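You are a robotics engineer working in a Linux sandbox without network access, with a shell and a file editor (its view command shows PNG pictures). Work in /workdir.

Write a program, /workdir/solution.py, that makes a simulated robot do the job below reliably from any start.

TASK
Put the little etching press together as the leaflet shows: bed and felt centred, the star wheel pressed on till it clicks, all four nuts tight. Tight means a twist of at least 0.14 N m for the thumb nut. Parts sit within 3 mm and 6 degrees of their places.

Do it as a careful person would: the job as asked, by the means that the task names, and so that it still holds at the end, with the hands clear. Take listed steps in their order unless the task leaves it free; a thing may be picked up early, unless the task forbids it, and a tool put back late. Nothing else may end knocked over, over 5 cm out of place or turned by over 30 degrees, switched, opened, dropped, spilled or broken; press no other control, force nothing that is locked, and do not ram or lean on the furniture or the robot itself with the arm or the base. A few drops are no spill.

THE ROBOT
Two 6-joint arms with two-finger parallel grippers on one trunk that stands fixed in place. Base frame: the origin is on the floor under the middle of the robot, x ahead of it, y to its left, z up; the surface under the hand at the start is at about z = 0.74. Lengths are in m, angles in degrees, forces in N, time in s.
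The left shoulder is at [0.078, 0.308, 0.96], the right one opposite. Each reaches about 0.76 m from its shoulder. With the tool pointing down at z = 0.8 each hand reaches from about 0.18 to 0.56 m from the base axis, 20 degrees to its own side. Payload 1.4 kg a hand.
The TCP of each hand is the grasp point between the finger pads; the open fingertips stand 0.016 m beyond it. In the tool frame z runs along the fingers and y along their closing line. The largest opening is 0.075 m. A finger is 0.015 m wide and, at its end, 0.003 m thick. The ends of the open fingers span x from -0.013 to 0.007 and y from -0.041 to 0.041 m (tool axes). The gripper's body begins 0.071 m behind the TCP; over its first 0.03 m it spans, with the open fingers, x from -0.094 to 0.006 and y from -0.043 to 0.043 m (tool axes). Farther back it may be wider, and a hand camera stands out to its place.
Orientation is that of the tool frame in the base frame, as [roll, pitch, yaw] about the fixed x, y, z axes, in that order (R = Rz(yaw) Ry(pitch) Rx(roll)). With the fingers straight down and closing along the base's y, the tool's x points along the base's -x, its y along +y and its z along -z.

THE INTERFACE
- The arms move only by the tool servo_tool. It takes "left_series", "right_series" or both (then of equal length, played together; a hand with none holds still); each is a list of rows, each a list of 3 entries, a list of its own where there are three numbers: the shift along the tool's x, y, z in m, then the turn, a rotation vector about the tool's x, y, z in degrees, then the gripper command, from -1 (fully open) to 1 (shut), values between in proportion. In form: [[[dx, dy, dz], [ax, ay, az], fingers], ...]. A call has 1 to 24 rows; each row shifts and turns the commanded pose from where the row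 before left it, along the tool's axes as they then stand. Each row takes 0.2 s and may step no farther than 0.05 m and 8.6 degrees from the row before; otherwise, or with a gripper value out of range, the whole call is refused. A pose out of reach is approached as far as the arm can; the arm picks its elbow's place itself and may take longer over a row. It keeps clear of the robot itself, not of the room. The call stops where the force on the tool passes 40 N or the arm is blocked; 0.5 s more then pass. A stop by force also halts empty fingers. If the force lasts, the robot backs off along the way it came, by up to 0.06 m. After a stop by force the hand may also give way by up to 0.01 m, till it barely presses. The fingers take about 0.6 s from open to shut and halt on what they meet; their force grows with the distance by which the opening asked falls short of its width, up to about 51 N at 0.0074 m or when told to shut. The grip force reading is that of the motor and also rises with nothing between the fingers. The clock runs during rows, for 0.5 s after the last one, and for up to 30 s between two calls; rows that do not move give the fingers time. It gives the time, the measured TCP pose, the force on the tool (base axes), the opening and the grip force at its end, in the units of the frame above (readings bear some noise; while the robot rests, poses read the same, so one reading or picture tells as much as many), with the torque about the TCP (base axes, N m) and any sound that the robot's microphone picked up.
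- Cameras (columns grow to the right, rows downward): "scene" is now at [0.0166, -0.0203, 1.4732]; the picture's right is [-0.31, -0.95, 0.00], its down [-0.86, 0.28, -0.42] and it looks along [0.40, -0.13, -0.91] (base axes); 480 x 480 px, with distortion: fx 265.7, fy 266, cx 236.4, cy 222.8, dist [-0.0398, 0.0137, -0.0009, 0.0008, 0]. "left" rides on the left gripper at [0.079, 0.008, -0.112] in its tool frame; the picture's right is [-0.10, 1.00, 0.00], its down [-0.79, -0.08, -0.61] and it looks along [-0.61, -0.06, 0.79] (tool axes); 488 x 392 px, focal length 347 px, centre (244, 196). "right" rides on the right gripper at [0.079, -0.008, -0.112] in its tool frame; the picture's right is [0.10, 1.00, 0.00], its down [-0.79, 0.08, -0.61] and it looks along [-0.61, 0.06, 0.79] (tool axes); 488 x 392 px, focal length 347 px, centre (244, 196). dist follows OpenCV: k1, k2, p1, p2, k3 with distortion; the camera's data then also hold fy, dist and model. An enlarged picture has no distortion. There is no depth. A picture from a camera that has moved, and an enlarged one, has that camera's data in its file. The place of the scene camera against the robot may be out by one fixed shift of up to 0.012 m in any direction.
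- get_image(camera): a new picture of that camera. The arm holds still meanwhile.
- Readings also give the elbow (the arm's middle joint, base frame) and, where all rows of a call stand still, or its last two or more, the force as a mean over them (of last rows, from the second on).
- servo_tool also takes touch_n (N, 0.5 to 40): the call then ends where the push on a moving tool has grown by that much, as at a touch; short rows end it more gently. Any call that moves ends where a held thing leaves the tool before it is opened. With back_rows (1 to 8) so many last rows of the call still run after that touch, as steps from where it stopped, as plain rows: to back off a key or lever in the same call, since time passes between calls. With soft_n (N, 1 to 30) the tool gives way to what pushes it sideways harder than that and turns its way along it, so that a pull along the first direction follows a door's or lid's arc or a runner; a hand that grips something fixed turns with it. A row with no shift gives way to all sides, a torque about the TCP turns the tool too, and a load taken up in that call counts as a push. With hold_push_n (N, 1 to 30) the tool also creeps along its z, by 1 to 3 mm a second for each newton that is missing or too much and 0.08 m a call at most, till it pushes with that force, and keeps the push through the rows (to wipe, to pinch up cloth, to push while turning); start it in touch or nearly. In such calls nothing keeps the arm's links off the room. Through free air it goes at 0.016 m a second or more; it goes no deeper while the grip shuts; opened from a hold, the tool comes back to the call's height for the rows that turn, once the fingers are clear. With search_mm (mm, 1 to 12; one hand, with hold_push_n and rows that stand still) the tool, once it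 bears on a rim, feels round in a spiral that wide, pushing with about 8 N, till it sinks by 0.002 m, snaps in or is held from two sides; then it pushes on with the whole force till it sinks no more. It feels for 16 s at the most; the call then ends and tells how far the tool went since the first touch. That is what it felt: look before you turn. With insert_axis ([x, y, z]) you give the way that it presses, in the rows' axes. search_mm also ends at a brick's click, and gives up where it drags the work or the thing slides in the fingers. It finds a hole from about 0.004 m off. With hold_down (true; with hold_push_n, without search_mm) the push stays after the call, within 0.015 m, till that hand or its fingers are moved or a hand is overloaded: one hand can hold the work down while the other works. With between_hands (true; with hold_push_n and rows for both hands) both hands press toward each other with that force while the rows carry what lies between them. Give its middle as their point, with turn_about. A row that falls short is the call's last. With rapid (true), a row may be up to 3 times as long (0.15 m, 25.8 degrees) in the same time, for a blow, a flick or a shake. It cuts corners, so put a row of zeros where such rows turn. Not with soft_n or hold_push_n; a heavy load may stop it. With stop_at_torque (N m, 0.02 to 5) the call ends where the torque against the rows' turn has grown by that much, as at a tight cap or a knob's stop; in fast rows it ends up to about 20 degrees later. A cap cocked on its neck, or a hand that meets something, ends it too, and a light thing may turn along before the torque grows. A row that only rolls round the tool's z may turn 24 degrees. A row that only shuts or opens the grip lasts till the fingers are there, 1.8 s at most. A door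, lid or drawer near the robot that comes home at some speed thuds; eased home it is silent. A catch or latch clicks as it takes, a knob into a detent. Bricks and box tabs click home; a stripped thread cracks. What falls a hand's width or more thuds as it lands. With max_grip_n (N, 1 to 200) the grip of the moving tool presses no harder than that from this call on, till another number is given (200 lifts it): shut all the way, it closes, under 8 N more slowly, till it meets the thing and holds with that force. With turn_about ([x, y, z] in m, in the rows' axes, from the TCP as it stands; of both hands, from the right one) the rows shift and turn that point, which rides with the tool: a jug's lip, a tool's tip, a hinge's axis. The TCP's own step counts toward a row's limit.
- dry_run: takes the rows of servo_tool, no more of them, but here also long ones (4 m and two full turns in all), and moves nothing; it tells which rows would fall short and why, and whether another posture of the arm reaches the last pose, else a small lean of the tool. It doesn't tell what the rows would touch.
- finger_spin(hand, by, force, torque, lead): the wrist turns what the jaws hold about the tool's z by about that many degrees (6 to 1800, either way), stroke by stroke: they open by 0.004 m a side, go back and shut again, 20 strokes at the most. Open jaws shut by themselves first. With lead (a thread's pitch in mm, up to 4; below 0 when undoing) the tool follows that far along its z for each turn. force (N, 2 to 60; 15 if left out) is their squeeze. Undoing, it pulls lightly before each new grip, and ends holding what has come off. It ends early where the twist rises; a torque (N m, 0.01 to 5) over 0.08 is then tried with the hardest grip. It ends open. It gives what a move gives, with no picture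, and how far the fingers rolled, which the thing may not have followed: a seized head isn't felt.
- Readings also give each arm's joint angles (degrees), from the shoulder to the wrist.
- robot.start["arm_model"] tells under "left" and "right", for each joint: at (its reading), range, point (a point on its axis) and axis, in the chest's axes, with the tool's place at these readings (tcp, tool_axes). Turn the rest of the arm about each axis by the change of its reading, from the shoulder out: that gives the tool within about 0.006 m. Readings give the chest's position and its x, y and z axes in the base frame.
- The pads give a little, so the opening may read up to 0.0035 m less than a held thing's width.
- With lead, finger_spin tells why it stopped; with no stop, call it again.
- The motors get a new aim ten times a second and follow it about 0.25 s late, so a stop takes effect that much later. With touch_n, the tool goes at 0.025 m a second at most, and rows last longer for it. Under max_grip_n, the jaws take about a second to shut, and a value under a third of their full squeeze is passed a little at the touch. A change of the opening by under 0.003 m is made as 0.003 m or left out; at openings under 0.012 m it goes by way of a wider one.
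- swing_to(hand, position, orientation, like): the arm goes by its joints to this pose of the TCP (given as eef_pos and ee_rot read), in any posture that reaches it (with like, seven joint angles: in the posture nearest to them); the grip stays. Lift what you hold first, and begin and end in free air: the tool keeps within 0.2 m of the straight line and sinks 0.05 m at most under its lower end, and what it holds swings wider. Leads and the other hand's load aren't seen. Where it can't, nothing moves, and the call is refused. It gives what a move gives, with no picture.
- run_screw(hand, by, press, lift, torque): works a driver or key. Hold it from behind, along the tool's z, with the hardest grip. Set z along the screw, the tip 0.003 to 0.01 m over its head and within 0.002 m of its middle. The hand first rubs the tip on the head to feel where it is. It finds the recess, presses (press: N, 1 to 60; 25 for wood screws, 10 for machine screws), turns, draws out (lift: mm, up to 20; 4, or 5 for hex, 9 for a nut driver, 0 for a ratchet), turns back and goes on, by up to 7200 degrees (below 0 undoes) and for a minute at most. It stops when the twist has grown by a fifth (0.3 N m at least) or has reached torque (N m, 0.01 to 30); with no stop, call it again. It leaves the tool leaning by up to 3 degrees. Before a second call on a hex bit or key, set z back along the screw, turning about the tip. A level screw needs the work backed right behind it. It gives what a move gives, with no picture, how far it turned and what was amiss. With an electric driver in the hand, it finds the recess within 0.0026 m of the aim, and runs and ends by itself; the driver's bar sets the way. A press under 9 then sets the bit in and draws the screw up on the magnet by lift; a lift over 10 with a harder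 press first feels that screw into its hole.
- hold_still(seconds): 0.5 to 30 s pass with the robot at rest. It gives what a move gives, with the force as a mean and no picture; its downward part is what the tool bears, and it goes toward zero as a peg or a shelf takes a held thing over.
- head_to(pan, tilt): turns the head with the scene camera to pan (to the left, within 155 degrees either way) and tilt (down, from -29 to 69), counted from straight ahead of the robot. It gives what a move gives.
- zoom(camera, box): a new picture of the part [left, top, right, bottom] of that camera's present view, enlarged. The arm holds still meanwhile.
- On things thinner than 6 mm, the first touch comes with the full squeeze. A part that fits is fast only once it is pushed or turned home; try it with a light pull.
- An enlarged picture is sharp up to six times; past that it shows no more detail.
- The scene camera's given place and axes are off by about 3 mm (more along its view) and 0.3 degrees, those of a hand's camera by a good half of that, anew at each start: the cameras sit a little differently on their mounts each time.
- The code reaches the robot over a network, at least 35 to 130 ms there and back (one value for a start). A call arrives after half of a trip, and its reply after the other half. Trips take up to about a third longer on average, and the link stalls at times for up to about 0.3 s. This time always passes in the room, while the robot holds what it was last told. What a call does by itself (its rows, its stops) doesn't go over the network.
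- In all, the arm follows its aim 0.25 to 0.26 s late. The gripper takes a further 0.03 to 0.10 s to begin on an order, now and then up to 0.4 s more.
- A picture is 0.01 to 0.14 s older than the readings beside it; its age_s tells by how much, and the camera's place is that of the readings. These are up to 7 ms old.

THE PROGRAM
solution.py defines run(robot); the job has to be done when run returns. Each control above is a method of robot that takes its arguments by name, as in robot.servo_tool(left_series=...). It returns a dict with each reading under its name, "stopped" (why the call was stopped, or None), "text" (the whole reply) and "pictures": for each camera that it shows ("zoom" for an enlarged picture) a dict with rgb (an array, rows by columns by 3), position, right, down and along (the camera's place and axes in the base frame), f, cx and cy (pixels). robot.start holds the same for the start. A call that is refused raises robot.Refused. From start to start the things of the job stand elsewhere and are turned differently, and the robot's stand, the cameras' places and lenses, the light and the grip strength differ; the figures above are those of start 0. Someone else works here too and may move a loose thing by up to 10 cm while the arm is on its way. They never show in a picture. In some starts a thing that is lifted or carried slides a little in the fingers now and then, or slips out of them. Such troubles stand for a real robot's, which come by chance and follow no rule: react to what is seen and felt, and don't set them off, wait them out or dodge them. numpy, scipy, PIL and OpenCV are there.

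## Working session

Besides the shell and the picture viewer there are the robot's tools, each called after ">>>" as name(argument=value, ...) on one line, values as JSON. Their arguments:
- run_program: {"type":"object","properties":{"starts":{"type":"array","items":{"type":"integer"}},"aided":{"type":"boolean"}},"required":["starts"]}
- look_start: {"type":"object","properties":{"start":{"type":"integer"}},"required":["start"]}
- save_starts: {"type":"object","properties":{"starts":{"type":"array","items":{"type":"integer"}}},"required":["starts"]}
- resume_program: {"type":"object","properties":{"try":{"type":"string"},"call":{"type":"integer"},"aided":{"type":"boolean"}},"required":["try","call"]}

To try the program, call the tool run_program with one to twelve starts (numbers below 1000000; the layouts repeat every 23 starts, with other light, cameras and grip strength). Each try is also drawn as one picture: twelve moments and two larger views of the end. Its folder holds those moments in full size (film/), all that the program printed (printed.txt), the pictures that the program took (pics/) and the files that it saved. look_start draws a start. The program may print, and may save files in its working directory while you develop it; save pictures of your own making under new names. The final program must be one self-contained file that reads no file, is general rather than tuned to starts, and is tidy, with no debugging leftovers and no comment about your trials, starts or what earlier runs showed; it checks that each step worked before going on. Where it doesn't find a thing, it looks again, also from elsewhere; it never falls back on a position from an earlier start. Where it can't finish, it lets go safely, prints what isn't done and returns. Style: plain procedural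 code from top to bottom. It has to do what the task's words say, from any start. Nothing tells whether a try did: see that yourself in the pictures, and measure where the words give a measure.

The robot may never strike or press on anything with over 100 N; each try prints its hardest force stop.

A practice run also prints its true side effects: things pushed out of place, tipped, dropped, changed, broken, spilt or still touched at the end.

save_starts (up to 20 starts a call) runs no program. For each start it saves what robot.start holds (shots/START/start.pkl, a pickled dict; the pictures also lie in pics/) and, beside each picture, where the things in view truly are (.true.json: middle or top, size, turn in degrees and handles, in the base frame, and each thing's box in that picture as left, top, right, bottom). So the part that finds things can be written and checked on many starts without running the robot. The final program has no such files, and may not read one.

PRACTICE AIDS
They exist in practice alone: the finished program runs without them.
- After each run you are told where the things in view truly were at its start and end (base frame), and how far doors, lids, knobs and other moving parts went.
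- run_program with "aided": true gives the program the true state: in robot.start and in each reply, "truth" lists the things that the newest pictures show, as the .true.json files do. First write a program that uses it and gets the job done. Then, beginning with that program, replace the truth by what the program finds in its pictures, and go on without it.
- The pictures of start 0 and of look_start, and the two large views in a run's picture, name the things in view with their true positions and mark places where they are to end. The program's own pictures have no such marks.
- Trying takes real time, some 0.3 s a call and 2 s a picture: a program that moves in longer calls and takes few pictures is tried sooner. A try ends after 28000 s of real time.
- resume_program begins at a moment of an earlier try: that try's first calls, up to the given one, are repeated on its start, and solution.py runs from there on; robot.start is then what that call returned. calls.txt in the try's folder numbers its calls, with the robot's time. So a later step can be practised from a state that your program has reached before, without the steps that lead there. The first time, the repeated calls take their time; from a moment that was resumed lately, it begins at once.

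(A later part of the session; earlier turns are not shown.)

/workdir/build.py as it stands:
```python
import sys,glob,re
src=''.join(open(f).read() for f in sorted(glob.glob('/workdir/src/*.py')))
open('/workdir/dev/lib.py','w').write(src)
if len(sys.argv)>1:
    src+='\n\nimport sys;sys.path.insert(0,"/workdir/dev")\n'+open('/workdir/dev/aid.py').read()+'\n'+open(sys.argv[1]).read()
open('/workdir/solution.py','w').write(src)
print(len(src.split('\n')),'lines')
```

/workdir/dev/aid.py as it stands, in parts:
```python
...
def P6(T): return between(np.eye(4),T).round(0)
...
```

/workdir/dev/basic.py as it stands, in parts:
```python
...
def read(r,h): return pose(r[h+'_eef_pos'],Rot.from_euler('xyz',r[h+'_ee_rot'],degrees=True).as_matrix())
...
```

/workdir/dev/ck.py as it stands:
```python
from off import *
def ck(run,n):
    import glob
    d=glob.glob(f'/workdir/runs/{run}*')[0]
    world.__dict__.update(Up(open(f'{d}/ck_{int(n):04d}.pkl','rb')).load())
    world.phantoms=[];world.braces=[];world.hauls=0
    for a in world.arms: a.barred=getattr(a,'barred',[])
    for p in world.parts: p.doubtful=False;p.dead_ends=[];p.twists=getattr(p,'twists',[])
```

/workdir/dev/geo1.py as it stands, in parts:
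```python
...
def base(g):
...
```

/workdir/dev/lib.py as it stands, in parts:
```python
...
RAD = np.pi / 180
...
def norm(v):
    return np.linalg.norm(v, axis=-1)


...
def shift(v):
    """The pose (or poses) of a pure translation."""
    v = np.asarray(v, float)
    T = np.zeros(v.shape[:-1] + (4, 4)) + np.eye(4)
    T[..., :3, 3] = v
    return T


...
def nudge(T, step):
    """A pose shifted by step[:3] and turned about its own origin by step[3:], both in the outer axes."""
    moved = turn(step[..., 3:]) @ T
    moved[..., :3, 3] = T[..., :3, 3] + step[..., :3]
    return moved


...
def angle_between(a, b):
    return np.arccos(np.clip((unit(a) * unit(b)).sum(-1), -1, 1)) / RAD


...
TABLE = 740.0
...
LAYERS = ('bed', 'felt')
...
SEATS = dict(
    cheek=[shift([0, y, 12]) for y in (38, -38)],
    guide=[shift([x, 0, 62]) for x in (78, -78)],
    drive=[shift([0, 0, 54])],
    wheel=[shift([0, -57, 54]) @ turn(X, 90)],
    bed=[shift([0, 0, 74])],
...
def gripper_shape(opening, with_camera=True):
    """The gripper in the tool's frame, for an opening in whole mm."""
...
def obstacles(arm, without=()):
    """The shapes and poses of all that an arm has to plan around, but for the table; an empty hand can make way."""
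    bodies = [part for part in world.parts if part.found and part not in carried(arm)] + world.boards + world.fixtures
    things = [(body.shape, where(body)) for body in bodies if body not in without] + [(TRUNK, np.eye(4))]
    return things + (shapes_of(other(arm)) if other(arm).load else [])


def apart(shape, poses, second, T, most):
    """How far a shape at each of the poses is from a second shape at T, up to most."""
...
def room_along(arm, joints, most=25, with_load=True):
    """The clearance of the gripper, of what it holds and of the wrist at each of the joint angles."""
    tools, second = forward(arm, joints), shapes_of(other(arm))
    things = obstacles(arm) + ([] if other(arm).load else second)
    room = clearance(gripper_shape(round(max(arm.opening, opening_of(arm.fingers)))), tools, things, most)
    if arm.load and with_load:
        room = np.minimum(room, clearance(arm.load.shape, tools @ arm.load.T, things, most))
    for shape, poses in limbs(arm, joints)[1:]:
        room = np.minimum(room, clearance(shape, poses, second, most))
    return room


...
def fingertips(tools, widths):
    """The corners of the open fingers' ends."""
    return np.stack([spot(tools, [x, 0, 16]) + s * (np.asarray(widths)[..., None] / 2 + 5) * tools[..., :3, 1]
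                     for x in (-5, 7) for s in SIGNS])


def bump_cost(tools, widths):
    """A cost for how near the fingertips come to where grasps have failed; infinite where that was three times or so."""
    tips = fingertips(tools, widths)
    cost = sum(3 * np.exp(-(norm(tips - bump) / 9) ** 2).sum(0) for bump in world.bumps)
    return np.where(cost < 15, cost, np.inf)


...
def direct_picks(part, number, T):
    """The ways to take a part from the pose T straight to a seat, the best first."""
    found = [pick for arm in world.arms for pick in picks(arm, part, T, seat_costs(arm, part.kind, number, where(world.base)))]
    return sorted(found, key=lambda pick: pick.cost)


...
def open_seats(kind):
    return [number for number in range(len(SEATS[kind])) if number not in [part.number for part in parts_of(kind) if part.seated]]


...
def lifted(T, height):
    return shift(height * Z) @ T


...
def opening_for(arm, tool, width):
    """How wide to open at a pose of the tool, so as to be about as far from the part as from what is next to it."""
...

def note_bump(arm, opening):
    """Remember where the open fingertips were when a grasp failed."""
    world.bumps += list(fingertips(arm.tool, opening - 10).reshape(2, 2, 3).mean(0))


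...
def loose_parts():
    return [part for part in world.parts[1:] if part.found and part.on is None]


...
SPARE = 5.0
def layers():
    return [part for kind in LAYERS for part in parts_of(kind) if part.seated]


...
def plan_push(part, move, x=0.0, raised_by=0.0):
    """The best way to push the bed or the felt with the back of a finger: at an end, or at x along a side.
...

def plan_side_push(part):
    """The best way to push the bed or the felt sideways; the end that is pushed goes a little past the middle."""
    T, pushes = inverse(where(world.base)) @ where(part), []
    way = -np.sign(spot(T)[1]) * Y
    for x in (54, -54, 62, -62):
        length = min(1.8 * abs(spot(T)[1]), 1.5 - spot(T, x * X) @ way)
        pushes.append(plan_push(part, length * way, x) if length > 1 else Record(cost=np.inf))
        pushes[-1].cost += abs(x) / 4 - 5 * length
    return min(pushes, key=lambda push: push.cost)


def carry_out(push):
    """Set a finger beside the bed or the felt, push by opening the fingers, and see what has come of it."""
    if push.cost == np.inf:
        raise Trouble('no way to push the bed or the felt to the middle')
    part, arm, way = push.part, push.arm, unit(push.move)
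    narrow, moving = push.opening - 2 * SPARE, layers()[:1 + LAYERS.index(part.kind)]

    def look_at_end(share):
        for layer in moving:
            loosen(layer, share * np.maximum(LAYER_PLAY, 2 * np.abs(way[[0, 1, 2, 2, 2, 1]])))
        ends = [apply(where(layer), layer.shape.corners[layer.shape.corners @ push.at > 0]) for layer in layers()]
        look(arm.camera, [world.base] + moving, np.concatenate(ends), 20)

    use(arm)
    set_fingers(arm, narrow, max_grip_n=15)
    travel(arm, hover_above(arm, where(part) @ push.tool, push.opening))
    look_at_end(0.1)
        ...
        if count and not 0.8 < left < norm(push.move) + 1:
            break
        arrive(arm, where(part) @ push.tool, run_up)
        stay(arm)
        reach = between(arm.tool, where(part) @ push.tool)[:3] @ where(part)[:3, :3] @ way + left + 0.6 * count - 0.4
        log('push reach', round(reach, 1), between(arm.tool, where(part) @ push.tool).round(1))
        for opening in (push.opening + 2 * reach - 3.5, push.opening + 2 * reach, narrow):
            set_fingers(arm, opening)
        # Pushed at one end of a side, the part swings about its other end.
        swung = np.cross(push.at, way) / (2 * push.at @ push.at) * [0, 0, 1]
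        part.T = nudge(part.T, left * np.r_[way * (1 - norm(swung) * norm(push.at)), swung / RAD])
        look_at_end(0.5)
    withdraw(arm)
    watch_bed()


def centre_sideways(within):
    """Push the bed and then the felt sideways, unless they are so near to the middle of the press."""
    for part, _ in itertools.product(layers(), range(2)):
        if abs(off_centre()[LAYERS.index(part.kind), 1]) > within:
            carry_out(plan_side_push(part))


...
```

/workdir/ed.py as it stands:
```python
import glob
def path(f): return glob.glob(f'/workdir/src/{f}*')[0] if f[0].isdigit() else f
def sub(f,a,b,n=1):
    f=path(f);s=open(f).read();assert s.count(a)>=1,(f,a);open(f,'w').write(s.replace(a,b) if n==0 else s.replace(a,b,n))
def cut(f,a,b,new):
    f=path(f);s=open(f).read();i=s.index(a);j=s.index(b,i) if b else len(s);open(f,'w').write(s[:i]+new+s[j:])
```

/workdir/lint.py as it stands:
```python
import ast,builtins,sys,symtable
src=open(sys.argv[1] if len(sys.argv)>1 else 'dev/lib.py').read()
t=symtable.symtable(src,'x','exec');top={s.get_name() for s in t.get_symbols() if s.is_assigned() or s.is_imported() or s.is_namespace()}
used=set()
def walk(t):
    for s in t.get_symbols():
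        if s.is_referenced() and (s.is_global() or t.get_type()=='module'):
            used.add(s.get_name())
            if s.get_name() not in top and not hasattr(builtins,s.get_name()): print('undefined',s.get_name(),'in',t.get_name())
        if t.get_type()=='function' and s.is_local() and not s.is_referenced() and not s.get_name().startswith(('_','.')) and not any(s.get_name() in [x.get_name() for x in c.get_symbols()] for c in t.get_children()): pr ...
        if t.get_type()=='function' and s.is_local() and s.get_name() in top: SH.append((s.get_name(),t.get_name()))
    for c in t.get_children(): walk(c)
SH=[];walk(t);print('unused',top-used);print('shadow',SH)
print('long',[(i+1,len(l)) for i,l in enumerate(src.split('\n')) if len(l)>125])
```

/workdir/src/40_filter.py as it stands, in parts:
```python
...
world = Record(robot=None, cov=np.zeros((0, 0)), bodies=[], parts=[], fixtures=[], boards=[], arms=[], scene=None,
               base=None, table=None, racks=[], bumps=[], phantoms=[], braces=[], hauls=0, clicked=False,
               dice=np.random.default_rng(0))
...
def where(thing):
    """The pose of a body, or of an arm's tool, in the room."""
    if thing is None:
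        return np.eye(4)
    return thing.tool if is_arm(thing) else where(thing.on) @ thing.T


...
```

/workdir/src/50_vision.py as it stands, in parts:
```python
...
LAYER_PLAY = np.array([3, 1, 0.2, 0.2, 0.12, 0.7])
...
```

```bash
cd /workdir; cat > _e.py <<'EOF'
from ed import *
sub('88','''        # Pushed at one end of a side, the part swings about its other end.
        swung = np.cross(push.at, way) / (2 * push.at @ push.at) * [0, 0, 1]
        part.T = nudge(part.T, left * np.r_[way * (1 - norm(swung) * norm(push.at)), swung / RAD])
''','''        part.T = nudge(part.T, left * effect)
''')
sub('88','''    narrow, moving = push.opening - 2 * SPARE, layers()[:1 + LAYERS.index(part.kind)]
''','''    narrow, moving = push.opening - 2 * SPARE, layers()[:1 + LAYERS.index(part.kind)]
    # Pushed at one end of a side, the part swings about its other end.
    effect = np.r_[way, way[1] * Z / push.at[0] / RAD] / (1 + abs(way[1]))
''')
sub('88','''np.maximum(LAYER_PLAY, 2 * np.abs(way[[0, 1, 2, 2, 2, 1]]))''','''np.maximum(LAYER_PLAY, 3 * np.abs(effect))''')
EOF
python3 _e.py; python3 build.py dev/x_go.py; cat > dev/t40.py <<'EOF'
from ck import *
import glob,re,time
for run in sorted(glob.glob('/workdir/runs/04[246]_start*')):
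    txt=open(run+'/printed.txt').read()
    f=re.findall(r'\[(\d+) t\d+\] checkpoint felt',txt);n=re.findall(r'\[(\d+) t\d+\] checkpoint nut',txt)
    if not f or not n: continue
    for c in (f[-1],n[-1]):
        ck(run.split('/')[-1],c)
        if len(layers())<2: continue
        out=[];t0=time.time()
        bed,felt=layers()
        for part in (bed,felt):
            for y in (2,-2):
                bed.T=SEATS['bed'][0]@shift([0,y*(part is bed),0]);felt.T=shift([0,y*1.2*(part is felt),7.5])
                p=plan_side_push(part)
                out.append(f"{p.arm.name[0]}{p.at[0]:+.0f} {p.opening} c{p.cost:.0f} l{angle_between(p.tool[:3,2],-Z):.0f}" if p.cost<np.inf else 'NONE')
        print(run[-11:],c,P6(world.base.T)[[0,1,5]],out,round(time.time()-t0),flush=True)
EOF
cd dev; timeout 550 python3 t40.py
```

```text
3646 lines
042_start44 506 [420. -17.  15.] ['l+54 46 c-4 l5', 'l-54 46 c-4 l20', 'NONE', 'NONE'] 1
042_start44 1472 [419. -15.  15.] ['l-54 24 c-3 l30', 'l-54 46 c-4 l20', 'NONE', 'NONE'] 1
042_start60 614 [450.   1.  16.] ['l+54 46 c-3 l10', 'l-54 46 c-3 l30', 'NONE', 'NONE'] 1
042_start60 978 [451.   0.  17.] ['l-54 24 c-3 l40', 'l-54 46 c-3 l30', 'NONE', 'NONE'] 1
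042_start66 526 [ 444.  -41. -105.] ['l-54 24 c-4 l21', 'l-54 46 c-4 l20', 'NONE', 'NONE'] 1
042_start66 974 [ 444.  -39. -105.] ['l-54 24 c-4 l21', 'l-54 46 c-4 l20', 'NONE', 'NONE'] 1
042_start72 492 [ 445.  101. -121.] ['l+54 24 c-4 l11', 'l+54 46 c-4 l10', 'NONE', 'NONE'] 1
042_start72 962 [ 445.  102. -121.] ['l+54 24 c-4 l11', 'l+54 46 c-4 l10', 'NONE', 'NONE'] 1
042_start85 640 [506.  30.  31.] ['l-54 24 c-4 l20', 'l-54 24 c-3 l21', 'NONE', 'NONE'] 1
042_start85 1073 [506.  30.  31.] ['l-54 24 c-4 l20', 'l-54 24 c-3 l21', 'NONE', 'NONE'] 1
042_start88 471 [ 459.  160. -163.] ['l+54 24 c-3 l40', 'l-54 46 c-4 l0', 'NONE', 'NONE'] 1
042_start88 802 [ 459.  161. -163.] ['l+54 24 c-3 l40', 'l+54 24 c-3 l40', 'NONE', 'NONE'] 1
044_start28 504 [358. -58.  18.] ['l-54 24 c-4 l10', 'l-54 24 c-4 l10', 'l-54 24 c-6 l0', 'l-54 24 c-6 l10'] 2
044_start28 948 [358. -58.  19.] ['l-54 24 c-4 l10', 'l-54 24 c-4 l10', 'l-54 24 c-6 l10', 'l-54 24 c-6 l10'] 2
044_start29 512 [ 454.  -51. -107.] ['l-54 24 c-3 l14', 'l-54 46 c-4 l10', 'r+54 24 c-5 l40', 'l-54 24 c-6 l10'] 1
044_start29 2255 [ 451.  -54. -108.] ['l-54 24 c-3 l22', 'l-54 46 c-4 l10', 'r+54 24 c-5 l40', 'l-54 24 c-6 l10'] 1
044_start31 447 [445.  30.   1.] ['l-54 24 c-3 l40', 'l-54 24 c-3 l40', 'l-54 24 c-5 l0', 'r-54 46 c-5 l0'] 1
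044_start31 907 [444.  31.   1.] ['l-54 24 c-3 l40', 'l-54 24 c-3 l40', 'l-54 24 c-5 l40', 'l-54 24 c-5 l40'] 1
046_start40 449 [402. -33.  -1.] ['l-54 24 c-2 l30', 'r+54 46 c-3 l0', 'l-54 24 c-4 l30', 'r+54 46 c-5 l0'] 1
046_start40 919 [403. -34.  -1.] ['l-54 46 c-3 l31', 'l-54 46 c-3 l31', 'l-54 24 c-4 l30', 'l-54 24 c-4 l30'] 2
046_start48 688 [444.  71.   0.] ['l-54 24 c-3 l40', 'l-54 24 c-3 l40', 'l-54 24 c-5 l40', 'l-54 24 c-5 l0'] 1
046_start48 1041 [444.  73.   1.] ['l-54 24 c-3 l40', 'l-54 24 c-3 l40', 'l-54 24 c-5 l40', 'l-54 24 c-5 l40'] 1
046_start52 488 [ 451.  -53. -106.] ['l-54 24 c-3 l14', 'l-54 46 c-4 l20', 'r+54 24 c-5 l10', 'l-54 24 c-6 l10'] 1
046_start52 885 [ 451.  -54. -106.] ['l-54 24 c-3 l14', 'l-54 46 c-4 l20', 'r+54 24 c-5 l40', 'l-54 24 c-6 l20'] 2
046_start55 490 [461.  77.  15.] ['l+54 46 c-3 l5', 'l-54 24 c-3 l40', 'l+54 46 c-5 l11', 'l-54 24 c-5 l40'] 1
046_start55 2217 [460.  76.  15.] ['l-54 24 c-3 l40', 'l-54 24 c-3 l40', 'l-54 24 c-5 l40', 'l-54 24 c-5 l40'] 1
046_start58 398 [ 362.  -94. -165.] ['l+54 24 c-4 l11', 'l+54 24 c-4 l10', 'r-54 24 c-6 l0', 'l+54 24 c-6 l0'] 1
046_start58 749 [ 363.  -95. -165.] ['l+54 24 c-4 l11', 'l+54 24 c-4 l10', 'l+54 24 c-5 l11', 'l+54 24 c-6 l10'] 2
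046_start61 601 [465.  39. -75.] ['r+54 24 c-3 l14', 'r+54 24 c-4 l10', 'l-54 24 c-5 l11', 'r+54 24 c-6 l10'] 1
046_start61 1108 [467.  40. -76.] ['r+54 24 c-3 l14', 'r+54 24 c-4 l10', 'l-54 24 c-5 l40', 'r+54 24 c-6 l10'] 1
```

```bash
cd /workdir; cat > _e.py <<'EOF'
from ed import *
sub('88','''def plan_side_push(part):''','''def plan_side_push(part, raised_by):''')
sub('88','''plan_push(part, length * way, x) if''','''plan_push(part, length * way, x, raised_by) if''')
sub('88','''    for part, _ in itertools.product(layers(), range(2)):''','''    for part, raised_by in itertools.product(layers(), (0, -0.8)):''')
sub('88','''carry_out(plan_side_push(part))''','''carry_out(plan_side_push(part, raised_by))''')
EOF
python3 _e.py; python3 build.py dev/x_go.py; cat > dev/t41.py <<'EOF'
from ck import *
ck('046_start55',861)
world.bumps=[]
nut=[p for p in loose_parts() if p.kind=='nut'];print([P6(where(p)) for p in nut]);nut=nut[0]
for k in range(14):
    ps=direct_picks(nut,open_seats('nut')[0],where(nut))
    if not ps: print('none');break
    p=ps[0];tool=where(nut)@p.hold;o=opening_for(p.arm,tool,p.span)
    print(k,p.arm.name,round(p.cost,1),P6(tool),'open',o,p.span, fingertips(tool,o-10).round(0).reshape(2,2,3).mean(0).tolist())
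    world.bumps+=list(fingertips(lifted(tool,4.5),o-10).reshape(2,2,3).mean(0))
EOF
cd dev; timeout 550 python3 t41.py; grep -n "grip nut" ../runs/046_start55/printed.txt | sed -n '3,7p;$p' | cut -c1-150; a=$(grep -n "grip nut" ../runs/046_start55/printed.txt | tail -1 | cut -d: -f1); sed -n "$((a-42)),${a}p" ../runs/046_start55/printed.txt | cut -c1-150
```

```text
3646 lines
[array([398., 228., 751.,  34., -42., -74.])]
0 left 10.7 [389. 232. 763. 132.  70.  30.] open 42 28.149747468305833 [[412.0, 218.0, 762.5], [384.5, 239.0, 738.5]]
1 right 14.3 [ 391.  225.  764. -155.   26.  -30.] open 33 27.2 [[394.5, 214.0, 744.0], [402.5, 243.5, 757.0]]
2 left 17.2 [389. 232. 763. 132.  70.  30.] open 46 28.149747468305833 [[413.5, 217.0, 763.5], [383.0, 240.0, 737.5]]
3 right 20.7 [ 389.  225.  766. -155.   26.  -30.] open 45 27.2 [[390.5, 208.5, 744.0], [401.5, 248.5, 761.5]]
4 left 22.9 [389. 232. 763. 132.  70.  30.] open 42 28.149747468305833 [[412.0, 218.0, 762.5], [384.5, 239.0, 738.5]]
5 right 26.4 [ 389.  225.  766. -155.   26.  -30.] open 45 27.2 [[390.5, 208.5, 744.0], [401.5, 248.5, 761.5]]
6 left 35.2 [389. 232. 757.  49. 118.  -3.] open 49 31.2 [[414.0, 246.5, 752.5], [385.5, 208.5, 739.5]]
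7 left 38.2 [388. 225. 756. -39. 120.   5.] open 49 31.2 [[387.5, 250.5, 741.5], [412.0, 208.5, 751.0]]
8 left 42.0 [388. 234. 765. 127.  62.  20.] open 45 27.2 [[410.0, 218.0, 767.0], [382.0, 238.5, 738.0]]
9 left 50.2 [386. 232. 761.  69. 111.  15.] open 46 28.149747468305833 [[413.0, 241.0, 763.0], [383.0, 217.0, 737.5]]
none
2018:[788 t1390] grip nut left False cost 9.8 open 34.0 hold [ -1.   5.  15.  99. 129. -18.] lean 20 
2038:[800 t1412] grip nut left True cost 9.8 open 22.6 hold [   1.   -5.   15. -132.  101.   23.] lean 20 
2142:[829 t1452] grip nut left False cost 5.4 open 34.8 hold [ -3.   1.  16.  22. 169.  -2.] lean 9 
2157:[838 t1467] grip nut left True cost 5.4 open 22.6 hold [  1.   3.  16. 138. 106. -12.] lean 10 
2269:[870 t1516] grip nut left False cost 10.7 open 41.6 hold [ -2.   4.  15.  55. 154. -22.] lean 38 
4782:[2195 t3376] grip nut left True cost 11.3 open 22.4 hold [ -2.   4.  15.  55. 154. -22.] lean 38 
[2174 t3346] arrive [-0.6  0.  -0.9 -0.2 -0.  -0. ] 
[2175 t3348]   STOP servo_tool stopped in row 8 (left hand): touch
[2175 t3348]   TEXT servo_tool stops so far: 2, the hardest at 40 N
[2175 t3348]    slide left miss [-0.  -1.1 -4.6 -0.4  0.2 -0.2] F [-4.   0.   0.7]
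[2176 t3349]   TEXT servo_tool stops so far: 2, the hardest at 40 N
[2176 t3349]    slide left miss [-1.2  0.7  0.2 -0.   0.1 -0. ] F [ 0.3 -0.5 -2.5]
[2176 t3349] grip nut left False cost 11.3 open 45.6 hold [ -2.   4.  15.  55. 154. -22.] lean 38 
[2176 t3349] checkpoint nut
[2177 t3351]   TEXT servo_tool stops so far: 2, the hardest at 40 N
[2178 t3352]   TEXT servo_tool stops so far: 2, the hardest at 40 N
[2179 t3352]    see left nut True 0.83 n210 s0.1 [ 0.1 -0.3  0.2 -0.1 -0.  -0. ] 
[2180 t3354]   TEXT servo_tool stops so far: 2, the hardest at 40 N
[2180 t3354]    slide left miss [-0.1  0.2 -0.7  0.   0.2  0. ] F [ 1.1 -0.7 -2.5]
[2181 t3356]   TEXT servo_tool stops so far: 2, the hardest at 40 N
[2181 t3356] arrive [ 1.6  0.4 -0.5 -0.4 -0.6  0.5] 
[2182 t3356]    see left nut True 0.82 n211 s0.8 [-0.4 -0.1 -0.2  0.   0.   0. ] 
[2183 t3358]   TEXT servo_tool stops so far: 2, the hardest at 40 N
[2183 t3358] arrive [-0.1 -0.4  0.1  0.   0.   0. ] 
[2184 t3360]   STOP servo_tool stopped in row 7 (left hand): touch
[2184 t3360]   TEXT servo_tool stops so far: 2, the hardest at 40 N
[2184 t3360]    slide left miss [ 1.4 -1.2 -4.2 -0.5  0.2 -0.2] F [-4.7  0.8 10.3]
[2185 t3362]   TEXT servo_tool stops so far: 2, the hardest at 40 N
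[2185 t3362]    slide left miss [-2.   1.   0.2  0.1  0.4  0.1] F [ 0.8 -0.1 -2. ]
[2185 t3362] grip nut left False cost 11.3 open 45.6 hold [ -2.   4.  15.  55. 154. -22.] lean 38 
[2185 t3362] checkpoint nut
[2186 t3364]   TEXT servo_tool stops so far: 2, the hardest at 40 N
[2187 t3365]   TEXT servo_tool stops so far: 2, the hardest at 40 N
[2188 t3365]    see left nut True 0.83 n204 s0.3 [ 0.3  1.1  0.1  0.1 -0.   0. ] 
[2189 t3366]   TEXT servo_tool stops so far: 2, the hardest at 40 N
[2189 t3366]    slide left miss [ 0.9 -1.1  1.3  0.3 -0.  -0.3] F [-0.7 -0.7 -2.6]
[2190 t3368]   TEXT servo_tool stops so far: 2, the hardest at 40 N
[2190 t3368] arrive [ 2.3 -0.5  1.1 -0.5 -0.5  0. ] 
[2191 t3368]    see left nut True 0.82 n210 s2.3 [-0.3 -1.3 -0.2  0.   0.1 -0. ] 
[2192 t3371]   TEXT servo_tool stops so far: 2, the hardest at 40 N
[2192 t3371] arrive [ 0.5 -0.1 -0.7  0.  -0.1  0.3] 
[2193 t3373]   STOP servo_tool stopped in row 8 (left hand): touch
[2193 t3373]   TEXT servo_tool stops so far: 2, the hardest at 40 N
[2193 t3373]    slide left miss [ 0.8 -0.4 -2.7 -0.5 -0.1 -0. ] F [-5.9  0.  11.2]
[2194 t3374]   STOP servo_tool stopped in row 2 (left hand): the force on the tool passed its limit at 42 N (the readings are from after the stop)
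[2194 t3374]   TEXT servo_tool stops so far: 3, the hardest at 42 N
[2194 t3374]    slide left miss [ 0.8 -0.7 -2.5 -0.3  0.5 -0.1] F [-9.3  0.  13.2]
[2195 t3376]   TEXT servo_tool stops so far: 3, the hardest at 42 N
[2195 t3376] grip nut left True cost 11.3 open 22.4 hold [ -2.   4.  15.  55. 154. -22.] lean 38 
```

```bash
cd /workdir; cat > _e.py <<'EOF'
from ed import *
cut('75','''    things = obstacles(arm)
    rooms = [min(apart(gripper_shape(w)''','''def note_bump''','''    things, tools = obstacles(arm), np.array([tool] * len(openings))
    rooms = np.array([min(apart(gripper_shape(w), tool[None], shape, T, 9)[0] for shape, T in things) for w in openings])
    over_table = fingertips(tools, openings - 7)[..., 2].min(0) - TABLE
    rooms = np.where(over_table < over_table[0] - 0.5, np.minimum(rooms, over_table), rooms)
    return openings[np.argmax(rooms - openings / 50 - bump_cost(tools, openings - 10).clip(max=15) / 3)]


''')
EOF
python3 _e.py; python3 build.py dev/x_go.py; sed -n 26,44p src/75*; cd dev; timeout 550 python3 t41.py
```

```text
3647 lines
    in_reach = np.minimum.accumulate(margins) > min(1, margins[0] - 1)
    return poses[np.where(in_reach, room + 10 * heights.clip(max=least), -np.inf).argmax()]


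def opening_for(arm, tool, width):
    """How wide to open at a pose of the tool, so as to be about as far from the part as from what is next to it."""
    openings = np.minimum(width + np.array([6, 8, 11, 14, 18]), WIDEST).round().astype(int)
    things, tools = obstacles(arm), np.array([tool] * len(openings))
    rooms = np.array([min(apart(gripper_shape(w), tool[None], shape, T, 9)[0] for shape, T in things) for w in openings])
    over_table = fingertips(tools, openings - 7)[..., 2].min(0) - TABLE
    rooms = np.where(over_table < over_table[0] - 0.5, np.minimum(rooms, over_table), rooms)
    return openings[np.argmax(rooms - openings / 50 - bump_cost(tools, openings - 10).clip(max=15) / 3)]


def note_bump(arm, opening):
    """Remember where the open fingertips were when a grasp failed."""
    world.bumps += list(fingertips(arm.tool, opening - 10).reshape(2, 2, 3).mean(0))


[array([398., 228., 751.,  34., -42., -74.])]
0 left 10.7 [389. 232. 763. 132.  70.  30.] open 34 28.149747468305833 [[409.5, 220.0, 760.0], [387.0, 237.0, 741.0]]
1 right 14.3 [ 391.  225.  764. -155.   26.  -30.] open 33 27.2 [[394.5, 214.0, 744.0], [402.5, 243.5, 757.0]]
2 left 17.2 [389. 232. 763. 132.  70.  30.] open 34 28.149747468305833 [[409.5, 220.0, 760.0], [387.0, 237.0, 741.0]]
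3 right 20.7 [ 389.  225.  766. -155.   26.  -30.] open 45 27.2 [[390.5, 208.5, 744.0], [401.5, 248.5, 761.5]]
4 left 23.6 [389. 232. 763. 132.  70.  30.] open 34 28.149747468305833 [[409.5, 220.0, 760.0], [387.0, 237.0, 741.0]]
5 right 26.5 [ 389.  225.  766. -155.   26.  -30.] open 45 27.2 [[390.5, 208.5, 744.0], [401.5, 248.5, 761.5]]
6 left 35.3 [389. 232. 757.  49. 118.  -3.] open 39 31.2 [[411.0, 242.5, 751.5], [388.5, 212.5, 741.5]]
7 left 37.0 [388. 225. 756. -39. 120.   5.] open 49 31.2 [[387.5, 250.5, 741.5], [412.0, 208.5, 751.0]]
8 left 51.7 [386. 232. 761.  69. 111.  15.] open 34 28.149747468305833 [[409.0, 238.0, 759.5], [387.0, 220.0, 741.0]]
none
```

```bash
cd /workdir; python3 lint.py | grep -v "unused local" | grep -v "long" | head; ls dev/until.txt dev/resume.txt 2>&1 | head -2; rm -rf src_047; cp -r src src_047; df -h /workdir | tail -1; du -sh runs
```

```text
undefined log in press
undefined log in start_thread
undefined log in turn_nut
undefined log in watch_bed
undefined log in carry_out
unused {'run'}
shadow [('x', 'frame'), ('y', 'frame'), ('outline', 'prism'), ('low', 'prism'), ('high', 'prism'), ('radius', 'circle'), ('radius', 'rod'), ('radius', 'ring'), ('radius', 'ball'), ('radius', 'outline'), ('enter', 'hidden'), ('x', 'base_pieces'), ('y', 'base_pieces'), ('s', 'base_pieces'), ('s', 'cheek_pieces'), ('radius', 'roller_pieces'), ('x', 'bridge_pieces'), ('s', 'gripper_shape'), ('low', 'zoom'), ('high', 'zoom'), ('flat', 'plain_pixels'), ('spread', 'in_sight'), ('low', 'likely_shifts'), ('high', 'likely_shifts'), ('s', 'likely_shifts'), ('s', 'fit'), ('low', 'silhouette'), ('ways', 'guesses'), ('low', 'guesses'), ('low', 'colour_share'), ('high', 'colour_share'), ('flat', 'identify'), ('low', 'mosaic'), ('low', 'leeway'), ('high', 'leeway'),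 ('travel', 'joint_line'), ('x', 'note_red_mark'), ('x', 'find_missing'), ('s', 'sites'), ('y', 'sites'), ('x', 'sites'), ('x', 'fingertips'), ('s', 'fingertips'), ('x', 'ground_cost'), ('y', 'ground_cost'), ('s', 'ground_cost'), ('x', 'braces'), ('y', 'braces'), ('x', 'stands_safely'), ('y', 'stands_safely'), ('y', 'stances'), ('x', 'stances'), ('low', 'hooks'), ('picks', 'haul'), ('high', 'haul'), ('picks', 'clear_and_haul'), ('picks', 'move_base'), ('attempt', 'line_up'), ('attempt', 'insert'), ('x', 'plan_push'), ('x', 'plan_side_push')]
ls: cannot access 'dev/until.txt': No such file or directory
ls: cannot access 'dev/resume.txt': No such file or directory
/dev/vda        252G  7.9G   74G  10% /
6.4G	runs
```

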